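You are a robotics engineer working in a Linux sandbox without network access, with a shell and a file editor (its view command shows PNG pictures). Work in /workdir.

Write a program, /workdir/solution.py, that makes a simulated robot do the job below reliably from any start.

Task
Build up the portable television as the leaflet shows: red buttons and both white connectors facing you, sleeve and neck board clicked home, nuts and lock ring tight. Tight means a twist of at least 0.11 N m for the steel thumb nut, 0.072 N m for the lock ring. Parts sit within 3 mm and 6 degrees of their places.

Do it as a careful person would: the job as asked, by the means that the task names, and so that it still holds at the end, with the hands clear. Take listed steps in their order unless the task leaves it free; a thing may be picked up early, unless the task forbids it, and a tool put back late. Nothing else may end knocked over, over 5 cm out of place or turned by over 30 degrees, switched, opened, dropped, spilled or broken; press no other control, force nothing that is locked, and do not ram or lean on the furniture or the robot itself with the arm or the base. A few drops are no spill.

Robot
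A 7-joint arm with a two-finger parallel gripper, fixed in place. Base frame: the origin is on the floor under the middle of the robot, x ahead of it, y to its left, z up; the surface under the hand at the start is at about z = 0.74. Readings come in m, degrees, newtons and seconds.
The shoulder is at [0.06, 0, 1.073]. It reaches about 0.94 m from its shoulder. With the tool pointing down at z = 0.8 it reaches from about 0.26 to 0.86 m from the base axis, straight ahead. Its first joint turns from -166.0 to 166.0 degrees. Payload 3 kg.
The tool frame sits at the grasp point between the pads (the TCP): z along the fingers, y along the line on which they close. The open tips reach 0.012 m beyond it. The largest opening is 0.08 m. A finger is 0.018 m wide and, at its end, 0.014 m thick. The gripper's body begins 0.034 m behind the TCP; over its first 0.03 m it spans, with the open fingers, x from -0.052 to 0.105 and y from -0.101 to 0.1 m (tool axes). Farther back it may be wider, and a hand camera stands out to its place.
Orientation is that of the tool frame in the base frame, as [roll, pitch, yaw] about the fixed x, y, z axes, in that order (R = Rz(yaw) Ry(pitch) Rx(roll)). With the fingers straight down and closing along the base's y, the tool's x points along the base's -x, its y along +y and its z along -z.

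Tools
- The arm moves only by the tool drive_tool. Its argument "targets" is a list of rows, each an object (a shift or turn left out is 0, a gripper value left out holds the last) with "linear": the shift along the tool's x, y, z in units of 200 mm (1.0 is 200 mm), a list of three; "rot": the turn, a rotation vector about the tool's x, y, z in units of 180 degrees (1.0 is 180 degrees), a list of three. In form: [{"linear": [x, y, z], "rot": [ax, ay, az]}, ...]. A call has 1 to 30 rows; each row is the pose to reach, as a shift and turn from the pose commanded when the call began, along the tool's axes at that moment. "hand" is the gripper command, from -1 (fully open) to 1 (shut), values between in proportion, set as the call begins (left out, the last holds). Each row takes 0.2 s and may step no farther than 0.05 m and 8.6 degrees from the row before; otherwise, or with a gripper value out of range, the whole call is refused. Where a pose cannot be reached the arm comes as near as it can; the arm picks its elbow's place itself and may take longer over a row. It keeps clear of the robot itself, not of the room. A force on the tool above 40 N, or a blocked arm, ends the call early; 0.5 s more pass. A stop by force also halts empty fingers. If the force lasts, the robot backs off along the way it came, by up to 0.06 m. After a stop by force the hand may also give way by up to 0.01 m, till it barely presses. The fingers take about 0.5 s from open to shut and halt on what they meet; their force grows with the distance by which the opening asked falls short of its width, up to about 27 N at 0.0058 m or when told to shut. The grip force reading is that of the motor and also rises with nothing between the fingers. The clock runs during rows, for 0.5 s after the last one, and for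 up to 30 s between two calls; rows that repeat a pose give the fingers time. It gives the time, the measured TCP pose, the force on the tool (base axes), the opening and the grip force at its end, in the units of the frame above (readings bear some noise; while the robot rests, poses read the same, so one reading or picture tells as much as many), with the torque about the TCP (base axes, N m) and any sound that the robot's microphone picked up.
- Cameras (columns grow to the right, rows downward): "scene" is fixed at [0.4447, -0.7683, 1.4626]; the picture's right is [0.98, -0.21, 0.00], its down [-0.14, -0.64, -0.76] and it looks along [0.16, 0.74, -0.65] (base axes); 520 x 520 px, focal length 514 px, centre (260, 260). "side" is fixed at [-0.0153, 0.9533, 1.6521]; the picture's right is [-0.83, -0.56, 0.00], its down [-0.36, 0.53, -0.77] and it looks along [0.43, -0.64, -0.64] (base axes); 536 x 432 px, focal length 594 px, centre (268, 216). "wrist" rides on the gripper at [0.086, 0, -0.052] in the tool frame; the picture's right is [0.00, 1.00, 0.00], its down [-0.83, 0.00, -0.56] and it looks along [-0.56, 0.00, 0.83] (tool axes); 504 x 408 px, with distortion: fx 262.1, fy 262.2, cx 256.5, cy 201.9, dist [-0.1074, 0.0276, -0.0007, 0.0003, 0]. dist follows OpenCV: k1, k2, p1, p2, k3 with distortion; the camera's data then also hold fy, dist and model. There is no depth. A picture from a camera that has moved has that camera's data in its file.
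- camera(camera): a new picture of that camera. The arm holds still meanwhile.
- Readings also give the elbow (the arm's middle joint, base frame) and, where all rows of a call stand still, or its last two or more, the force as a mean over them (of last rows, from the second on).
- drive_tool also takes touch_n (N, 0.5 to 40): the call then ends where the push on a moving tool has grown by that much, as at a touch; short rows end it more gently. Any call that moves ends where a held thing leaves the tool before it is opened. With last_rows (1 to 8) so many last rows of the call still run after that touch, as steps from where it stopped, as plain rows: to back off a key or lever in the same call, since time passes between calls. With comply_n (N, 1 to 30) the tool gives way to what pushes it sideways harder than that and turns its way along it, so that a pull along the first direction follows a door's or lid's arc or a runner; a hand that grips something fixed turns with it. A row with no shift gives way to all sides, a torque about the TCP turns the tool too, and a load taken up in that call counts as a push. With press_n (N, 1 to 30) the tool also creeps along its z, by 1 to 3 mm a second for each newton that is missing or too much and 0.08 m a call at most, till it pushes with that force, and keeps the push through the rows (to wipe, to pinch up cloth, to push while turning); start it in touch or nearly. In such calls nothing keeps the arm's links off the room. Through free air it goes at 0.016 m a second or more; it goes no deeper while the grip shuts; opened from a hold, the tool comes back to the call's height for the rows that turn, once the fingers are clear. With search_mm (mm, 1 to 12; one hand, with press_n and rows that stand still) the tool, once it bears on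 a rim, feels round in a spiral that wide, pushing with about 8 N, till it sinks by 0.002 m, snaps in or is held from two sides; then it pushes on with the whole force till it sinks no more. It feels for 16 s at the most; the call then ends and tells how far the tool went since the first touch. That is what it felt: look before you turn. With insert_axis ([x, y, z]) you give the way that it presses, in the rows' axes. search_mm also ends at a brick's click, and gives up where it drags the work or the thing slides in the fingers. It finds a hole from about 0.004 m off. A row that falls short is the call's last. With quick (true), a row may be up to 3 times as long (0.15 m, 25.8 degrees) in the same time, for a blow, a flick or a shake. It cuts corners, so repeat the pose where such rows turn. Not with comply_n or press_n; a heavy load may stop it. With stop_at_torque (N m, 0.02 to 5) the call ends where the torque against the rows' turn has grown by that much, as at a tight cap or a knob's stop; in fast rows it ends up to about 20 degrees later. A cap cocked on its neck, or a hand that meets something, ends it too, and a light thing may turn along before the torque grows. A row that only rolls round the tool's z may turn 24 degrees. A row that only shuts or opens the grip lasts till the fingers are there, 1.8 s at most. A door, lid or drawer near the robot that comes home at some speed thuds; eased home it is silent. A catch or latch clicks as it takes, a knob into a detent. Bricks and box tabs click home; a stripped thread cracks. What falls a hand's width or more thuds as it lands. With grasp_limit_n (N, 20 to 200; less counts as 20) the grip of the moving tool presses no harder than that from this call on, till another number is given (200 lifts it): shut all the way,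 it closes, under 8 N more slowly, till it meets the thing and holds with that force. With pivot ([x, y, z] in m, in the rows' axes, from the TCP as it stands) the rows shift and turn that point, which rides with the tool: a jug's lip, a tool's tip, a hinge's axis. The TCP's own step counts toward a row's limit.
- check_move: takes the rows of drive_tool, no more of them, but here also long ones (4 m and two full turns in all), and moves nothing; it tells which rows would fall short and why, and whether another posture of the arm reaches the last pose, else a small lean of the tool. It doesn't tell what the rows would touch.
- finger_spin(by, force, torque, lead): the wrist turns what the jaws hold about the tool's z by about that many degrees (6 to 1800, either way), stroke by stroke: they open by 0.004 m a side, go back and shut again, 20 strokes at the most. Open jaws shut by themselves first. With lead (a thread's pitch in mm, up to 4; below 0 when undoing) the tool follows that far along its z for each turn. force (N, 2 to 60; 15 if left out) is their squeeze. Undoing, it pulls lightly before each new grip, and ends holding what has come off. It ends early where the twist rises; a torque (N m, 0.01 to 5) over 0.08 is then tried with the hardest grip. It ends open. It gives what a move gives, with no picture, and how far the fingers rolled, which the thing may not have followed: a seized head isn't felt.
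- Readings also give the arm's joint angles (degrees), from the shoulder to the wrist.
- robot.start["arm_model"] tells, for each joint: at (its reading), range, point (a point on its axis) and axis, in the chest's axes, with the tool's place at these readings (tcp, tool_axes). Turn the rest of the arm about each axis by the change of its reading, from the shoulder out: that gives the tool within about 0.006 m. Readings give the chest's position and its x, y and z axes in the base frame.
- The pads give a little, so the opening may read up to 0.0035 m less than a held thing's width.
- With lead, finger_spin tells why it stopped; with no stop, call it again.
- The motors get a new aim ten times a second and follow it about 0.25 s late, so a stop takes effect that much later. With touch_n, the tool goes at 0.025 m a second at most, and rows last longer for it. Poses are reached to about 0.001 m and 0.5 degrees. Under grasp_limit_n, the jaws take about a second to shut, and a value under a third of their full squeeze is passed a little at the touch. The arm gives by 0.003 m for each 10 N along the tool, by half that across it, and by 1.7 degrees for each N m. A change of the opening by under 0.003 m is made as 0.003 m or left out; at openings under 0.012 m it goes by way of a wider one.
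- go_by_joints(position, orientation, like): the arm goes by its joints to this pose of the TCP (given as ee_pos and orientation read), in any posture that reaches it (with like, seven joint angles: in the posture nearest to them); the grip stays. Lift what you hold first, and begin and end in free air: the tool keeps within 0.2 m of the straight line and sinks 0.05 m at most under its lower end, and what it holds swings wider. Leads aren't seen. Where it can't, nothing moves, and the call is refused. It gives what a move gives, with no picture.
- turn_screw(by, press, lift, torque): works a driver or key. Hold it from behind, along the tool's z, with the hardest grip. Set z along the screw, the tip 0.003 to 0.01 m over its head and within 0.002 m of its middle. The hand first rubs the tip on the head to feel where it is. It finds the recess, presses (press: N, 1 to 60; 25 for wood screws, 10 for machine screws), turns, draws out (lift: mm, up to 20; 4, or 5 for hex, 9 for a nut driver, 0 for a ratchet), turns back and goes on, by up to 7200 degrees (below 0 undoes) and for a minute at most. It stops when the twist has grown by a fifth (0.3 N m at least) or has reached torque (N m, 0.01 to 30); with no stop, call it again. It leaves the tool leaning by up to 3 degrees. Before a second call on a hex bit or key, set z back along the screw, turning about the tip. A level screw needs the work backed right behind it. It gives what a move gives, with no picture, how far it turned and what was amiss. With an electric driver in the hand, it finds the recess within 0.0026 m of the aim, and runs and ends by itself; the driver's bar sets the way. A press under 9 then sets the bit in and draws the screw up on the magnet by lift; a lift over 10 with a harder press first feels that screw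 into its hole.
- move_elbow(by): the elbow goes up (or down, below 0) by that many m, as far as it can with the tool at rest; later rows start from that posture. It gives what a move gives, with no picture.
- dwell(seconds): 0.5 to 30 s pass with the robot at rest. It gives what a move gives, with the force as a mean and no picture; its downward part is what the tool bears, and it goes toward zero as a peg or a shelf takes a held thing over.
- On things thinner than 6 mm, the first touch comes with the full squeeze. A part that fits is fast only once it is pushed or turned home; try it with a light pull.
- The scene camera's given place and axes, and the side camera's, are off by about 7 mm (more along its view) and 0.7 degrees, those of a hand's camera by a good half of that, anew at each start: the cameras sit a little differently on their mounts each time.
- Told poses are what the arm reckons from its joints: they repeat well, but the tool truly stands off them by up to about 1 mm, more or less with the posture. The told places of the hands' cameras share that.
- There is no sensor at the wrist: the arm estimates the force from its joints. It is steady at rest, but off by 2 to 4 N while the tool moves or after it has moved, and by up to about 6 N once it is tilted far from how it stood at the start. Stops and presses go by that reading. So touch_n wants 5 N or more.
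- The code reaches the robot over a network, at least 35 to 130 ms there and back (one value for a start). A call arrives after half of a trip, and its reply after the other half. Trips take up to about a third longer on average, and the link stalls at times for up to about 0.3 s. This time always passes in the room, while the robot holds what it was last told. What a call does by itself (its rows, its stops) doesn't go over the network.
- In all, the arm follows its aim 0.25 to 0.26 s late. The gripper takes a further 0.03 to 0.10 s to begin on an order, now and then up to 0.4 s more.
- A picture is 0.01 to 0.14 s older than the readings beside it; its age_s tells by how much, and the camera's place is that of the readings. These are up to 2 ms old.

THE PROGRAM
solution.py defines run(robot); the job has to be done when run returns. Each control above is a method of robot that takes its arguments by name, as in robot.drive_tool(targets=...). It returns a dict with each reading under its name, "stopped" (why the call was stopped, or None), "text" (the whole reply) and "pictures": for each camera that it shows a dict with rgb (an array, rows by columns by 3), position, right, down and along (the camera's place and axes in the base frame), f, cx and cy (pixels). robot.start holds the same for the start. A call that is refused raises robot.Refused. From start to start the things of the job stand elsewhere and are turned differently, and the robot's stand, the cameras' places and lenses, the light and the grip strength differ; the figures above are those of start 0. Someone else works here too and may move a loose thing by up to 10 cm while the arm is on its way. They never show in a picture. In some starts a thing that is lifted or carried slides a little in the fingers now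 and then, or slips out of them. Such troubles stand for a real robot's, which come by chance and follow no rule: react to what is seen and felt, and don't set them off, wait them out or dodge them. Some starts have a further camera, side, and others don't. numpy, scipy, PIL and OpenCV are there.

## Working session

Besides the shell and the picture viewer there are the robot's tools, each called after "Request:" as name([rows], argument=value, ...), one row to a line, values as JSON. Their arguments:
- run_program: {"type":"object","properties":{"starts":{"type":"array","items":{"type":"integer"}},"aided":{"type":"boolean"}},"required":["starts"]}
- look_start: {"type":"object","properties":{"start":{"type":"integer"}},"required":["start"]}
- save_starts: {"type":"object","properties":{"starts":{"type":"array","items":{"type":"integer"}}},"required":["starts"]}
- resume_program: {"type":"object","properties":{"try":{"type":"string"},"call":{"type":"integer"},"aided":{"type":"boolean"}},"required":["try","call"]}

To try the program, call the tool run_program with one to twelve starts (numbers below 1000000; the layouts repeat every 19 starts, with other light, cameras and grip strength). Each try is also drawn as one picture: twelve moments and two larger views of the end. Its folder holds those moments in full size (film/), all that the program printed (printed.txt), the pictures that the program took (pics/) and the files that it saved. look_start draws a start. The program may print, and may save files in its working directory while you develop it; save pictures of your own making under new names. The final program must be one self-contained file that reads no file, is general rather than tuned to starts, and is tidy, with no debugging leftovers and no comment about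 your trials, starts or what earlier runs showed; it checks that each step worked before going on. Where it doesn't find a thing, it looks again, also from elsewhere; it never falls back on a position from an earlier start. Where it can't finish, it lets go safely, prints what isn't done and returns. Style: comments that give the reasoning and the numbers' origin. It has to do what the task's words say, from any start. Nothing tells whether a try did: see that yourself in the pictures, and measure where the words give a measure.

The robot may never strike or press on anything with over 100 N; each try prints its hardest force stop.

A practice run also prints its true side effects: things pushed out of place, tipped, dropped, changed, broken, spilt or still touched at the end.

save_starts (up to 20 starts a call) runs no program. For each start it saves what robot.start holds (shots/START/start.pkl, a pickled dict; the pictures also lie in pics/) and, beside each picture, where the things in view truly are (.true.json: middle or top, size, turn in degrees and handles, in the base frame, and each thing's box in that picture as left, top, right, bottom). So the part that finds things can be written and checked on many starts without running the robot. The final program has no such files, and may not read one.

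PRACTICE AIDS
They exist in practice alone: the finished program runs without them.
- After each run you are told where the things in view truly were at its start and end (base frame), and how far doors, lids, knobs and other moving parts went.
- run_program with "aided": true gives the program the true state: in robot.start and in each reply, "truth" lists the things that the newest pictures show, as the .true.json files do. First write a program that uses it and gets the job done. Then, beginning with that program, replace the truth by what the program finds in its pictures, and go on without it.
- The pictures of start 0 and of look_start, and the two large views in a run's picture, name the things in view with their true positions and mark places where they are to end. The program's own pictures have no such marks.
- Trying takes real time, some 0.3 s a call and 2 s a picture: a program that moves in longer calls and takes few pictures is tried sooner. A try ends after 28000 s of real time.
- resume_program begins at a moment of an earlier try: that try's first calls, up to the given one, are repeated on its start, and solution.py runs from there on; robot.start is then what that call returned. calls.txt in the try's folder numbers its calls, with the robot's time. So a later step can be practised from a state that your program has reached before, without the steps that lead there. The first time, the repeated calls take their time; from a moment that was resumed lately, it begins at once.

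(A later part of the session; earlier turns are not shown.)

```bash
cd /workdir; ls; wc -l src/*.py *.py
```

```text
ba.py
geo.py
kin.py
lib0.py
lib1.py
lib2.py
meas.py
montage.py
offline.py
pics
rect.py
runs
shots
solution.py
src
start0
t1.py
t2.py
tmp
tube.py
  150 src/1_geom.py
  261 src/2_arm.py
   49 src/t_world.py
   61 ba.py
   24 geo.py
   38 kin.py
   41 lib0.py
   51 lib1.py
    1 lib2.py
   22 meas.py
   14 montage.py
   29 offline.py
   10 rect.py
   22 solution.py
    9 t1.py
   10 t2.py
   16 tube.py
  808 total
```

```bash
cd /workdir; cat src/1_geom.py src/2_arm.py
```

```text
import itertools

import cv2
import numpy as np
from scipy.optimize import least_squares
from scipy.spatial.transform import Rotation

MM = 0.001
TABLE = 0.74
UP = np.array([0.0, 0.0, 1.0])


class Trouble(Exception):
    """A step did not work."""


# ---------------------------------------------------------------- poses

def pose(at=(0, 0, 0), yaw=0.0, tilt=0.0):
    """4 x 4 pose whose z leans by `tilt` towards the heading `yaw` (degrees)."""
    T = np.eye(4)
    T[:3, :3] = Rotation.from_euler("ZY", [yaw, tilt], degrees=True).as_matrix()
    T[:3, 3] = at
    return T


def tool_pose(at, yaw, tilt=0.0):
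    """Fingers down; the hand leans towards `yaw`, its camera is on the opposite, upper side."""
    return pose(at, yaw, tilt) @ np.diag([-1.0, 1, -1, 1])


def moved(T, by):
    T = T.copy()
    T[:3, 3] += by
    return T


def raised(T, by):
    return moved(T, UP * by)


def inv(T):
    return np.linalg.inv(T)


def apply(T, points):
    return points @ np.swapaxes(T[..., :3, :3], -1, -2) + (T[..., None, :3, 3] if T.ndim > 2 else T[:3, 3])


def twist(x):
    """Pose from a shift (mm) and a rotation vector (degrees)."""
    T = np.eye(4)
    T[:3, :3] = cv2.Rodrigues(np.radians(x[3:6]))[0]
    T[:3, 3] = np.asarray(x[:3]) * MM
    return T


def untwist(T):
    return np.r_[T[:3, 3] / MM, Rotation.from_matrix(T[:3, :3]).as_rotvec(degrees=True)]


def yaw_of(T):
    return np.degrees(np.arctan2(T[1, 0] - T[0, 1], T[0, 0] + T[1, 1]))


def tilt_of(T):
    return np.degrees(np.arccos(np.clip(T[2, 2], -1, 1)))


def wrap(angle, period=360):
    return (angle + period / 2) % period - period / 2


def heading(yaw):
    return np.array([np.cos(np.radians(yaw)), np.sin(np.radians(yaw)), 0.0])


def norm(v):
    return np.linalg.norm(v, axis=-1)


def dot(a, b):
    return (a * b).sum(-1, keepdims=True)


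# ---------------------------------------------------------------- shapes

class Solid:
    """An upright body from z0 to z1, all in mm. Its outline is a circle (one radius) or a rounded
    rectangle (half length, half width, corner radius); `top` tapers it, `hole` pierces it."""

    def __init__(self, z0, z1, size, top=None, hole=None, at=(0, 0), yaw=0, colour=None):
        three = np.ones(3) * MM
        self.z0, self.z1, self.colour = z0 * MM, z1 * MM, colour
        self.low = three * size
        self.high = self.low if top is None else three * top
        self.hole = None if hole is None else three * hole
        self.frame = pose((at[0] * MM, at[1] * MM, 0), yaw)
        self.back = inv(self.frame)
        self.steep = np.cos(np.arctan2(np.abs(self.high - self.low)[:2].max(), self.z1 - self.z0))
        self.reach = norm(self.frame[:2, 3]) + norm(np.maximum(self.low, self.high)[:2])

    @staticmethod
    def flat_distance(p, size):
        corner = size[..., 2]
        u = np.abs(p[..., :2]) - size[..., :2] + corner[..., None]
        return norm(np.maximum(u, 0)) + np.minimum(u.max(-1), 0) - corner

    def outline(self, size, z, count):
        """Points round an outline at the height z, and the outward normals there."""
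        a, b, corner = size
        pieces = np.cumsum([0] + [np.pi / 2 * corner, 2 * (a - corner), np.pi / 2 * corner, 2 * (b - corner)] * 2)
        s = (np.arange(count) + 0.5) / count * pieces[-1]
        phi = np.interp(s, pieces, np.pi / 2 * np.array([0, 1, 1, 2, 2, 3, 3, 4, 4]))
        normals = np.c_[np.cos(phi), np.sin(phi), 0 * phi]
        x = np.interp(s, pieces, (a - corner) * np.array([1, 1, -1, -1, -1, -1, 1, 1, 1]))
        y = np.interp(s, pieces, (b - corner) * np.array([1, 1, 1, 1, -1, -1, -1, -1, 1]))
        return apply(self.frame, np.c_[x, y, z + 0 * x] + corner * normals), normals @ self.frame[:3, :3].T

    def distance(self, points):
        """Signed distance of points (in the frame of the thing) from the surface."""
        p = apply(self.back, points)
        share = np.clip((p[..., 2:] - self.z0) / (self.z1 - self.z0), 0, 1)
        side = self.flat_distance(p, self.low + share * (self.high - self.low)) * self.steep
        if self.hole is not None:
            side = np.maximum(side, -self.flat_distance(p, self.hole))
        end = np.maximum(self.z0 - p[..., 2], p[..., 2] - self.z1)
        return np.hypot(np.maximum(side, 0), np.maximum(end, 0)) + np.minimum(np.maximum(side, end), 0)


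class Thing:
    """Solids at a pose (None until it is found). Its origin is the middle of its foot."""

    def __init__(self, name, solids, at=None):
        self.name, self.solids, self.pose = name, solids, at
        self.reach = max(s.reach for s in solids)
        self.height = max(s.z1 for s in solids)
        self.skin = np.concatenate([s.outline(size, z, int(size[:2].sum() / 0.005) + 4)[0]
                                    for s in solids for size, z in ((s.low, s.z0), (s.high, s.z1))])

    def distance(self, points, far=np.inf):
        """Distance of base-frame points; those clearly beyond `far` are given that value."""
        p = apply(inv(self.pose), points)
        near = (norm(p[..., :2]) < self.reach + far) & (p[..., 2] < self.height + far)
        out = np.broadcast_to(far, near.shape).astype(float)
        if near.any():
            out[near] = np.min([s.distance(p[near]) for s in self.solids], axis=0)
        return out


# ---------------------------------------------------------------- the arm

# Link lengths and joint ranges as robot.start["arm_model"] gives them.
SHOULDER = np.array([0.06, 0.0, 1.073])
UPPER, FORE, CRANK, WRIST, TOOL = 0.316, 0.384, 0.0825, 0.088, 0.207
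LIMITS = np.array([[-164, 164], [-99, 99], [-164, 164], [6, 174], [-164, 164], [-33, 179], [-209, 119]])


def turned(v, axis, degrees):
    a = np.radians(degrees)[..., None]
    return v * np.cos(a) + np.cross(axis, v) * np.sin(a)


def angle(a, b, axis):
    return np.degrees(np.arctan2(dot(np.cross(a, b), axis), dot(a, b)))[..., 0]


def forward(q):
    """Tool poses, joint axes and points on these axes, for rows of joint angles."""
    axes = [np.broadcast_to([0.0, 1, 0], (len(q), 3)), np.broadcast_to(UP, (len(q), 3))]
    for k in range(7):
        axes.append(turned(axes[-2], axes[-1], q[:, k]))
    _, _, _, a3, a4, a5, a6, z, y = axes
    elbow = SHOULDER + UPPER * a3 + CRANK * np.cross(a4, a3)
    wrist = elbow + FORE * a5 - CRANK * np.cross(a4, a5)
    flange = wrist + WRIST * np.cross(z, a6)
    T = np.tile(np.eye(4), (len(q), 1, 1))
    T[:, :3] = np.stack([np.cross(y, z), y, z, flange + TOOL * z], -1)
    return T, np.stack(axes[1:8], 1), np.stack([SHOULDER + 0 * z] * 3 + [elbow, wrist, wrist, flange], 1)


def postures(T, step=3.0):
    """Joint angles that reach the tool pose T: closed form for each sampled angle of the last joint."""
    y, z = T[:3, 1], T[:3, 2]
    flange = T[:3, 3] - TOOL * z - SHOULDER
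    q7 = wrap(angle(np.cross(flange, z), y, z) + np.arange(-180, 180, step) + 45) - 45
    a6 = turned(y, z, -q7)
    u = np.cross(z, a6)
    d = flange - WRIST * u
    upper, fore = np.hypot(UPPER, CRANK), np.hypot(FORE, CRANK)
    found = []
    with np.errstate(invalid="ignore"):
        q4 = (np.arctan2(CRANK, UPPER) + np.arctan2(CRANK, FORE)
              + np.arccos((dot(d, d) - upper ** 2 - fore ** 2) / (2 * upper * fore)))
        along = FORE + UPPER * np.cos(q4) + CRANK * np.sin(q4)
        across = CRANK * (np.cos(q4) - 1) - UPPER * np.sin(q4)
        for bend, side in itertools.product((-1, 1), (1, -1)):
            q6 = np.arctan2(dot(d, u), dot(d, z)) + bend * np.arccos(along / np.hypot(dot(d, u), dot(d, z)))
            a5 = np.cos(q6) * z + np.sin(q6) * u
            x5 = (d - along * a5) / across
            a4, a3 = np.cross(a5, x5), np.cos(q4) * a5 - np.sin(q4) * x5
            q1 = np.arctan2(side * a3[:, 1], side * a3[:, 0])
            a2 = np.c_[-np.sin(q1), np.cos(q1), 0 * q1]
            found.append(np.c_[np.degrees(np.c_[q1, side * np.arccos(a3[:, 2])]), angle(a2, a4, a3),
                               np.degrees(q4), angle(a4, a6, a5), np.degrees(q6), q7])
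        q = np.concatenate(found)
        return q[in_range(q)]


def in_range(q):
    return ((q > LIMITS[:, 0] + 2) & (q < LIMITS[:, 1] - 2)).all(-1)


def strain(q):
    """What a posture is worth avoiding, in degrees of travel: a swivelled elbow, a twisted forearm,
    a joint near its end, and a straight wrist, from which small moves swing the arm far."""
    spare = np.minimum(q - LIMITS[:, 0], LIMITS[:, 1] - q).min(1)
    return np.abs(q[:, 2]) + 0.3 * np.abs(q[:, 4]) + 4 * np.maximum(0, 12 - spare) + 2 * np.maximum(0, 20 - q[:, 5])


def between(A, B, step, turn):
    """Poses on the straight way from A to B, at most `step` (m) and `turn` (degrees) apart."""
    x = untwist(inv(A) @ B)
    n = int(max(norm(x[:3]) * MM / step, norm(x[3:]) / turn) - 1e-6) + 1
    return [A @ twist(x * k / n) for k in range(1, n + 1)]


def follow(q, T):
    """Where drive_tool takes the joints for a small step to T: the least change that gets there.
    Also tells which postures did get there."""
    for _ in range(4):
        now, axes, points = forward(q)
        error = np.c_[T[:3, 3] - now[:, :3, 3], np.cross(now[:, :3, :3], T[None, :3, :3], axis=1).sum(2) / 2]
        J = np.concatenate([np.cross(axes, now[:, None, :3, 3] - points), axes], 2)
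        step = J @ np.linalg.solve(J.swapaxes(1, 2) @ J + 1e-6 * np.eye(6), error[..., None])
        q = q + np.degrees(step[..., 0])
    return q, in_range(q) & (norm(error) < 2 * MM)


def hand_balls(opening):
    """Balls (x, y, z, radius in the tool frame) that fill the hand, from the task's figures and its
    outline in the pictures: body, the box on its back, camera and bracket, flange, then the fingers."""
    balls = [(x, y, -44, 10) for x in (-10, 10) for y in np.linspace(-91, 91, 14)]
    balls += [(0, y, z, r) for z, r in ((-62, 25), (-88, 31)) for y in np.linspace(r - 102, 102 - r, 7)]
    balls += [(-42, y, z, 11) for y in (-20, 0, 20) for z in (-65, -86)]
    balls += [(95, 0, -68, 23), (68, 0, -82, 12), (48, 0, -88, 12), (0, -68, -132, 28), (0, 0, -135, 48)]
    half = opening / MM / 2
    balls += [(0, s * (half + y), z, r) for s in (-1, 1) for y, z, r in ((7, 4, 8), (7, -5, 9), (12, -16, 9), (17, -27, 10))]
    return np.array(balls) * MM


def link_balls(axes, points):
    """Balls that fill wrist, forearm and elbow. The forearm joins the wrist from one side,
    where it stands out by 0.13 m."""
    a5, a6, z = axes[:, 4], axes[:, 5], axes[:, 6]
    elbow, wrist, flange = points[:, 3], points[:, 4], points[:, 6]
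    balls = [(flange + z * 0.02, 50), (flange - z * 0.03, 52), ((flange + wrist) / 2, 55), (elbow, 90)]
    balls += [(wrist + (side * a6 - back * a5) * MM, r) for back, side, r in
              ((0, 0, 58), (0, 40, 58), (0, 80, 58), (60, 80, 48), (120, 70, 45), (180, 40, 55), (240, 0, 64), (310, 0, 66))]
    return np.stack([b[0] for b in balls], 1), np.array([b[1] for b in balls]) * MM


class Arm:
    """Moves the hand among the known things and keeps track of what it holds."""

    def __init__(self, robot):
        self.robot = robot
        self.things = []
        self.edge = -1.0        # x of the table's near edge; until it is seen, the table is everywhere
        self.load = None        # the thing in the fingers
        self.grasp = None       # its pose in the tool frame
        self.read(robot.start)
        self.aim = self.pose    # drive_tool's rows count from the commanded pose, not the measured one

    def read(self, reply):
        self.pose = np.eye(4)
        self.pose[:3, :3] = Rotation.from_euler("xyz", reply["orientation"], degrees=True).as_matrix()
        self.pose[:3, 3] = reply["ee_pos"]
        self.q = np.array([reply["joint angles"]], float)
        self.opening, self.force = reply["opening"], np.array(reply["wrist_force"])
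        self.text, self.stopped = reply.get("text") or "", reply.get("stopped")
        if self.load:
            self.load.pose = self.pose @ self.grasp

    # ---- room

    def room(self, centres, radii, skip=()):
        """Least gap between balls (rows x balls x 3) and the things, for each row; 0.05 m is plenty."""
        gap = np.full(centres.shape[:-1], 0.05)
        for thing in self.things:
            if thing.pose is not None and thing is not self.load and thing not in skip:
                gap = np.minimum(gap, thing.distance(centres, radii + 0.05) - radii)
        return gap.min(-1)

    def over_table(self, centres, radii):
        return (np.hypot(np.maximum(self.edge - centres[..., 0], 0), np.maximum(centres[..., 2] - TABLE, 0)) - radii).min(-1)

    def hand_room(self, T, opening, touch=()):
        """Room of the hand at the poses T; its fingers may touch the things in `touch`."""
        balls = hand_balls(opening)
        centres, radii = apply(T, balls[:, :3]), balls[:, 3]
        body, fingers = slice(None, -8), slice(-8, None)
        return np.min([self.room(centres[:, body], radii[body]),
                       self.over_table(centres[:, body], radii[body]),
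                       self.room(centres[:, fingers], radii[fingers], touch)], axis=0)

    def arm_room(self, q):
        centres, radii = link_balls(*forward(q)[1:])
        return np.minimum(self.room(centres, radii), self.over_table(centres, radii))

    def whole_room(self, q):
        T = forward(q)[0]
        gap = np.minimum(self.arm_room(q), self.hand_room(T, self.opening))
        if self.load:
            points = apply(T @ self.grasp, self.load.skin)
            gap = np.min([gap, self.room(points, np.zeros(points.shape[1])), points[..., 2].min(-1) - TABLE], axis=0)
        return gap

    def posture(self, T, *then):
        """The posture at T from which straight moves through `then` keep the links clearest of
        everything, and of equally good ones the plainest and nearest. None if there is none."""
        first = q = postures(T)
        if not len(q):
            return None
        gap, cost, gone = self.arm_room(q), strain(q), np.abs(first - self.q).max(1)
        for A, B in zip((T,) + then, then):
            for step in between(A, B, 0.04, 12):
                (q, reached), last = follow(q, step), q
                gap = np.where(reached, np.minimum(gap, self.arm_room(q)), -1)
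                cost, gone = np.maximum(cost, strain(q)), gone + np.abs(q - last)[:, :4].sum(1)
        cost += 0.3 * gone + ((0.05 - gap) / MM) ** 2 / 10
        best = np.argmin(np.where(gap > 0.008, cost, np.inf))
        return first[best:best + 1] if gap[best] > 0.008 else None

    # ---- moves

    def line(self, *poses, step=0.045, turn=8.0, wait=0, opening=None, **options):
        """Straight moves through the poses, after `wait` rows at rest. True if nothing ended them early."""
        start = self.aim
        path = [start] * wait + [P for A, B in zip((start,) + poses, poses) for P in between(A, B, step, turn)]
        if opening is not None:
            options["hand"] = float(np.clip(1 - opening / 0.04, -1, 1))
        for first in range(0, len(path), 30):
            part = path[first:first + 30]
            rows = [untwist(inv(self.aim) @ P) for P in part]
            self.read(self.robot.drive_tool(
                targets=[{"linear": (x[:3] / 200).tolist(), "rot": (x[3:] / 180).tolist()} for x in rows], **options))
            if "on the row's line" in self.text:
                way = part[-1][:3, 3] - self.aim[:3, 3]
                self.aim = moved(self.aim, way * ((self.pose - self.aim)[:3, 3] @ way) / max(way @ way, 1e-12))
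            elif self.stopped or "out of reach" in self.text or "press_n" in options:
                self.aim = self.pose
            else:
                self.aim = part[-1]
                continue
            return False
        return True

    def fingers(self, opening, **options):
        self.line(wait=1, opening=opening, **options)

    def swing(self, q, T=None):
        """By the joints to the posture q. go_by_joints refuses wide or sagging ways, so these are halved."""
        places = forward(np.linspace(self.q[0], q[0], 9))[0][:, :3, 3]
        if (places[:, 2].min() < places[[0, -1], 2].min() - 0.03
                or norm(places - np.linspace(places[0], places[-1], 9)).max() > 0.15):
            return self.swing((self.q + q) / 2) and self.swing(q, T)
        T = forward(q)[0][0] if T is None else T
        self.read(self.robot.go_by_joints(
            position=T[:3, 3].tolist(), like=q[0].tolist(),
            orientation=Rotation.from_matrix(T[:3, :3]).as_euler("xyz", degrees=True).tolist()))
        self.aim = self.pose if self.stopped else T
        return not self.stopped

    def climb(self, T, q):
        """Poses and postures straight above T, in steps of 0.03 m."""
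        stairs = [(T, q)]
        while stairs[-1][0][2, 3] < 1.2:
            T = raised(T, 0.03)
            q, reached = follow(q, T)
            if not reached[0] or self.arm_room(q)[0] < 0.004:
                break
            stairs.append((T, q))
        return stairs

    def free(self, *postures):
        """Whether the joints can go through these postures. The gap asked for grows from each end
        of the way, since the ends may lie in tight places."""
        path = np.concatenate([np.linspace(a[0], b[0], 25) for a, b in zip(postures, postures[1:])])
        places = forward(path)[0][:, :3, 3]
        gone = np.minimum(norm(places - places[0]), norm(places - places[-1]))
        return (self.whole_room(path) > np.minimum(0.006 + 0.3 * gone, 0.025)).all()

    def travel(self, T, *then):
        """Go to T: up as far as needed, across by the joints, and down. If that is blocked,
        by way of a plain posture high above the table."""
        q = self.posture(T, *then)
        if q is None:
            raise Trouble("a place is out of reach")
        ups, downs = self.climb(self.aim, self.q), self.climb(T, q)
        halfway = (self.q + q)[0] / 2
        plain = np.array([[np.degrees(np.arctan2(*(self.aim + T)[1::-1, 3])), -20, 0, 110, 0, 90, halfway[6]]])
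        pairs = sorted(itertools.product(range(len(ups)), range(len(downs))),
                       key=lambda n: sum(n) + 2 * np.count_nonzero(n) + 0.1 * abs(n[0] - n[1]))
        for via, (i, k) in itertools.product(([], [plain]), pairs):
            (A, qa), (B, qb) = ups[i], downs[k]
            if self.free(qa, *via, qb):
                if (not i or self.line(A)) and all(map(self.swing, via)) and self.swing(qb, B) and (not k or self.line(T)):
                    return
                raise Trouble("a move was stopped")
        raise Trouble("there is no free way")
```

```bash
cd /workdir; cat src/t_world.py lib2.py offline.py solution.py
```

```text
np.set_printoptions(precision=4,suppress=True,linewidth=200)
S=Solid
def tv():
    s=[S(0,6,(100,152.5,10),at=(-5,-37.5)),S(0,15,(100,152.5,10),hole=(96,148,8),at=(-5,-37.5)),S(5,55,(68,87,20)),S(55,110,(66,86,20),top=28),S(100,113,42),S(110,149,26,top=11),S(149,221,11),S(221,232,8)]
    s+=[S(5,41,7,at=(x,y)) for x in(-76,76) for y in (-93,93)]
    return s
SH={'speaker':[S(0,2,(25,59,2)),S(2,28,17)],'loop':[S(0,8,(95,78,35),hole=(87,70,27))],'yoke clamp':[S(0,10,18,hole=15.75),S(0,10,(4,4,0),at=(22,0))],
 'deflection yoke':[S(0,40,36,top=24),S(40,52,15.2)],'nut':[S(0,16,8.8)],'sleeve':[S(0,3,19),S(3,29.5,13.8)],'lock':[S(0,11,20)],'neck board':[S(0,23,(26,26,0))],'pole ring':[S(0,3,21)],'purity':[S(0,3,21)],'button':[S(0,40,(30,3,0))]}
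def world(arm,N):
    T=pose((N[0],N[1],TABLE))
    arm.things=[Thing('set',tv(),T),Thing('pegs',[S(0,10,(90,110,0),at=(-5,-330))],T),Thing('leaflet',[S(0,320,(6,215,0))],T@pose((0.2,-0.23,0),0,27))]
    for t in arm.robot.camera(camera='scene')['truth']:
        for k in SH:
            if k in t['name']:
                P=pose((*t['centre'][:2],t['foot_top_z'][0] if 'loop' not in k else 0.74),t['yaw'])
                if 'clamp' in k: P=P@pose((-0.004,0,0))
                arm.things.append(Thing(t['name'],SH[k],P))
def get(arm,name,n=0): return [t for t in arm.things if name in t.name][n]
def show(a,tag):
    extra=[l[:200] for l in a.text.split('\n') if l.split(':')[0] not in ('time','ee_pos','orientation','wrist_force','torque','opening','grip_force','joint angles','elbow','chest position','chest axes',"joints allow a turn about the tool's z of",'truth','mean force')]
    print(tag,a.text.split('\n')[0],a.pose[:3,3],'yaw %.1f'%yaw_of(a.pose@np.diag([-1.,1,-1,1])),'F',a.force,'w',a.opening,extra)
def tell(a,name,cam='wrist',near=None):
    L=[t for t in a.robot.camera(camera=cam)['truth'] if name in t['name']]
    if near is not None: L=sorted(L,key=lambda t:norm(np.array(t['centre'])-near))[:1]
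    for t in L: print('   TRUTH',*[v for k,v in t.items() if k not in('box','size')])
    return L[0] if L else None
N=np.array([0.625,-0.08,0])
def refresh(a,t,cam='wrist'):
    r=tell(a,t.name,cam,t.pose[:3,3]); P=pose((*r['centre'][:2],r['foot_top_z'][0] if 'loop' not in t.name else r['centre'][2]-0.004),r['yaw'])
    if 'clamp' in t.name: P=P@pose((-0.004,0,0))
    d=norm((P-t.pose)[:3,3]); t.pose=P; return d
def pick(a,t,Gs,w,goal=None,down=0.1):
    for _ in range(3):
        best=None
        for G in Gs:
            T=t.pose@G; r=a.hand_room(np.array([T,raised(T,0.02),raised(T,0.05)]),w,[t]).min()
            if r<0.003 or a.posture(raised(T,0.04),T) is None: continue
            if goal is not None:
                ok=[g for g in goal if a.hand_room((g@G)[None],w,a.things)[0]>0.001 and a.posture(raised(g@G,down),g@G) is not None]
                if not ok: continue
            best=G; break
        if best is None: raise Trouble('no grasp '+t.name)
        a.fingers(w); a.travel(raised(T,0.04),T)
        if refresh(a,t)<0.002: break
    a.line(t.pose@G); a.fingers(0,grasp_limit_n=200); a.load,a.grasp=t,inv(a.pose)@t.pose; show(a,'got '+t.name); a.line(raised(a.aim,0.03))
    return ok[0] if goal is not None else None
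def drop(a,w):
    a.fingers(w); a.load=None
def V(z,yaws=range(0,360,15),tilt=0): return [tool_pose((0,0,z*MM),y,tilt) for y in yaws]
for f in ('1_geom','2_arm','t_world'): exec(open(f'/workdir/src/{f}.py').read())
exec(open('/workdir/lib2.py').read())
import json,glob,time,sys
def truth(n):
    L={}
    for f in sorted(glob.glob(f'/workdir/shots/{n}/pics/*.true.json')):
        d=json.load(open(f))
        for t in (d if isinstance(d,list) else d['things']): L[t['name'],tuple(t['centre'])]=t
    return list(L.values())
class Fake:
    """kinematic stand-in"""
    Refused=KeyError
    def __init__(s,n):
        s.n=n; s.q=np.array([[22.1, -36.2, 0.4, 148.4, 0.3, 67.8, 22.2]]); s.T=forward(s.q)[0][0]; s.w=0.08; s.t=0; s.start=s.reply()
    def reply(s): return {'orientation':Rotation.from_matrix(s.T[:3,:3]).as_euler('xyz',degrees=True),'ee_pos':s.T[:3,3].copy(),'joint angles':s.q[0],'opening':s.w,'wrist_force':[0,0,0],'text':'time: %.1f'%s.t,'time':s.t}
    def camera(s,camera): return {'truth':truth(s.n)}
    def drive_tool(s,targets,hand=None,**k):
        T0=s.T
        for r in targets:
            s.T=T0@twist(np.r_[np.array(r['linear'])*200,np.array(r['rot'])*180]); s.q,ok=follow(s.q,s.T); s.t+=0.2
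            if not ok[0]: print('!! not reached',s.T[:3,3],s.q)
        if hand is not None: s.w=(1-hand)*0.04
        s.t+=0.6; return s.reply()
    def go_by_joints(s,position,orientation,like):
        s.t+=0.6+np.abs(s.q-like).max()/60; s.q=np.array([like]); s.T=forward(s.q)[0][0]; return s.reply()
def neck(n): return np.array([0.625,{0:0.07,3:0.12}.get(n%19,-0.08 if n%19 in(2,6,9,10,11,15) else 0.02),0])
def setup(n):
    a=Arm(Fake(n)); world(a,neck(n)); return a
if __name__=='__main__' and len(sys.argv)>1:
    exec(open('/workdir/solution.py').read()); run(Fake(int(sys.argv[1])))
exec(open('/workdir/lib2.py').read())
def run(robot):
    a=Arm(robot)
    N=np.array([0.625,max(t['centre'][1] for t in robot.camera(camera='scene')['truth'] if 'purity' in t['name'])+0.26,0])
    world(a,N); a.edge=0.21; L=get(a,'loop')
    F=min((L.pose@pose(yaw=s) for s in (0,180)),key=lambda F:F[0,0])   # held side at +x of F
    G=tool_pose((0.09,0,0.0135),-90); E=pose((0.18,0.41,TABLE),165)@pose((-0.09,0,0))
    way=[F@G,raised(F@G,0.01)]; mid=pose((0.38,0.36,TABLE),yaw_of(F)); way.append(raised(mid@G,0.01))
    for k in (1,2,3): way.append(raised(pose(mid[:3,3]+(E-mid)[:3,3]*k/3,yaw_of(F)+wrap(165-yaw_of(F))*k/3)@G,0.01))
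    a.fingers(0.025); a.travel(raised(way[0],0.04),*way); a.line(raised(way[0],0.005)); a.line(way[0],step=0.003); a.fingers(0); a.line(*way[1:],step=0.03); a.line(raised(a.aim,-0.009)); show(a,'edge'); a.fingers(0.024); refresh(a,L)
    if abs(L.pose[0,3]-0.26)<0.03: E=L.pose@pose(yaw=0 if L.pose[0,0]<0 else 180)
    else: L.pose=E
    T=E@pose((0.09,0,0.004),0,40)@tool_pose((0,0,0),-90); arc=[E@pose((-0.09,0,0.004),0,-t)@pose((0.09,0,-0.004))@inv(E)@T for t in (20,40)]
    V0=E@tool_pose((0.09,0,0.04),-90); a.line(V0); pre=T@pose((0,0,-0.03)); a.travel(V0,pre,T,*arc); print(a.q); a.line(pre,T); print(a.q); a.fingers(0); show(a,'deep')
    a.load,a.grasp=L,inv(a.pose)@E
    a.line(*arc,raised(arc[-1],0.1)); show(a,'up'); tell(a,'loop','scene'); robot.camera(camera='wrist')
    P=[(-110,1.17,0),(-110,0.996,0),(0,0.996,10),(38,0.996,25),(44,0.95,36),(50,0.905,38),(68,0.873,38),(82,0.84,38),(87,0.818,38)]
    Ts=[pose(N+[0,y*MM,z])@twist([0,0,0,-r,0,0])@tool_pose((0,0,0),0) for y,z,r in P]
    a.travel(*Ts); show(a,'there'); tell(a,'loop','scene')
    for T in Ts[1:]:
        a.line(T,step=0.03); tell(a,'loop','scene')
    show(a,'laid'); drop(a,0.022); tell(a,'loop','scene'); a.line(a.aim@pose((0,0,-0.05))); show(a,'rel'); refresh(a,L,'scene'); a.robot.camera(camera='wrist')
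```

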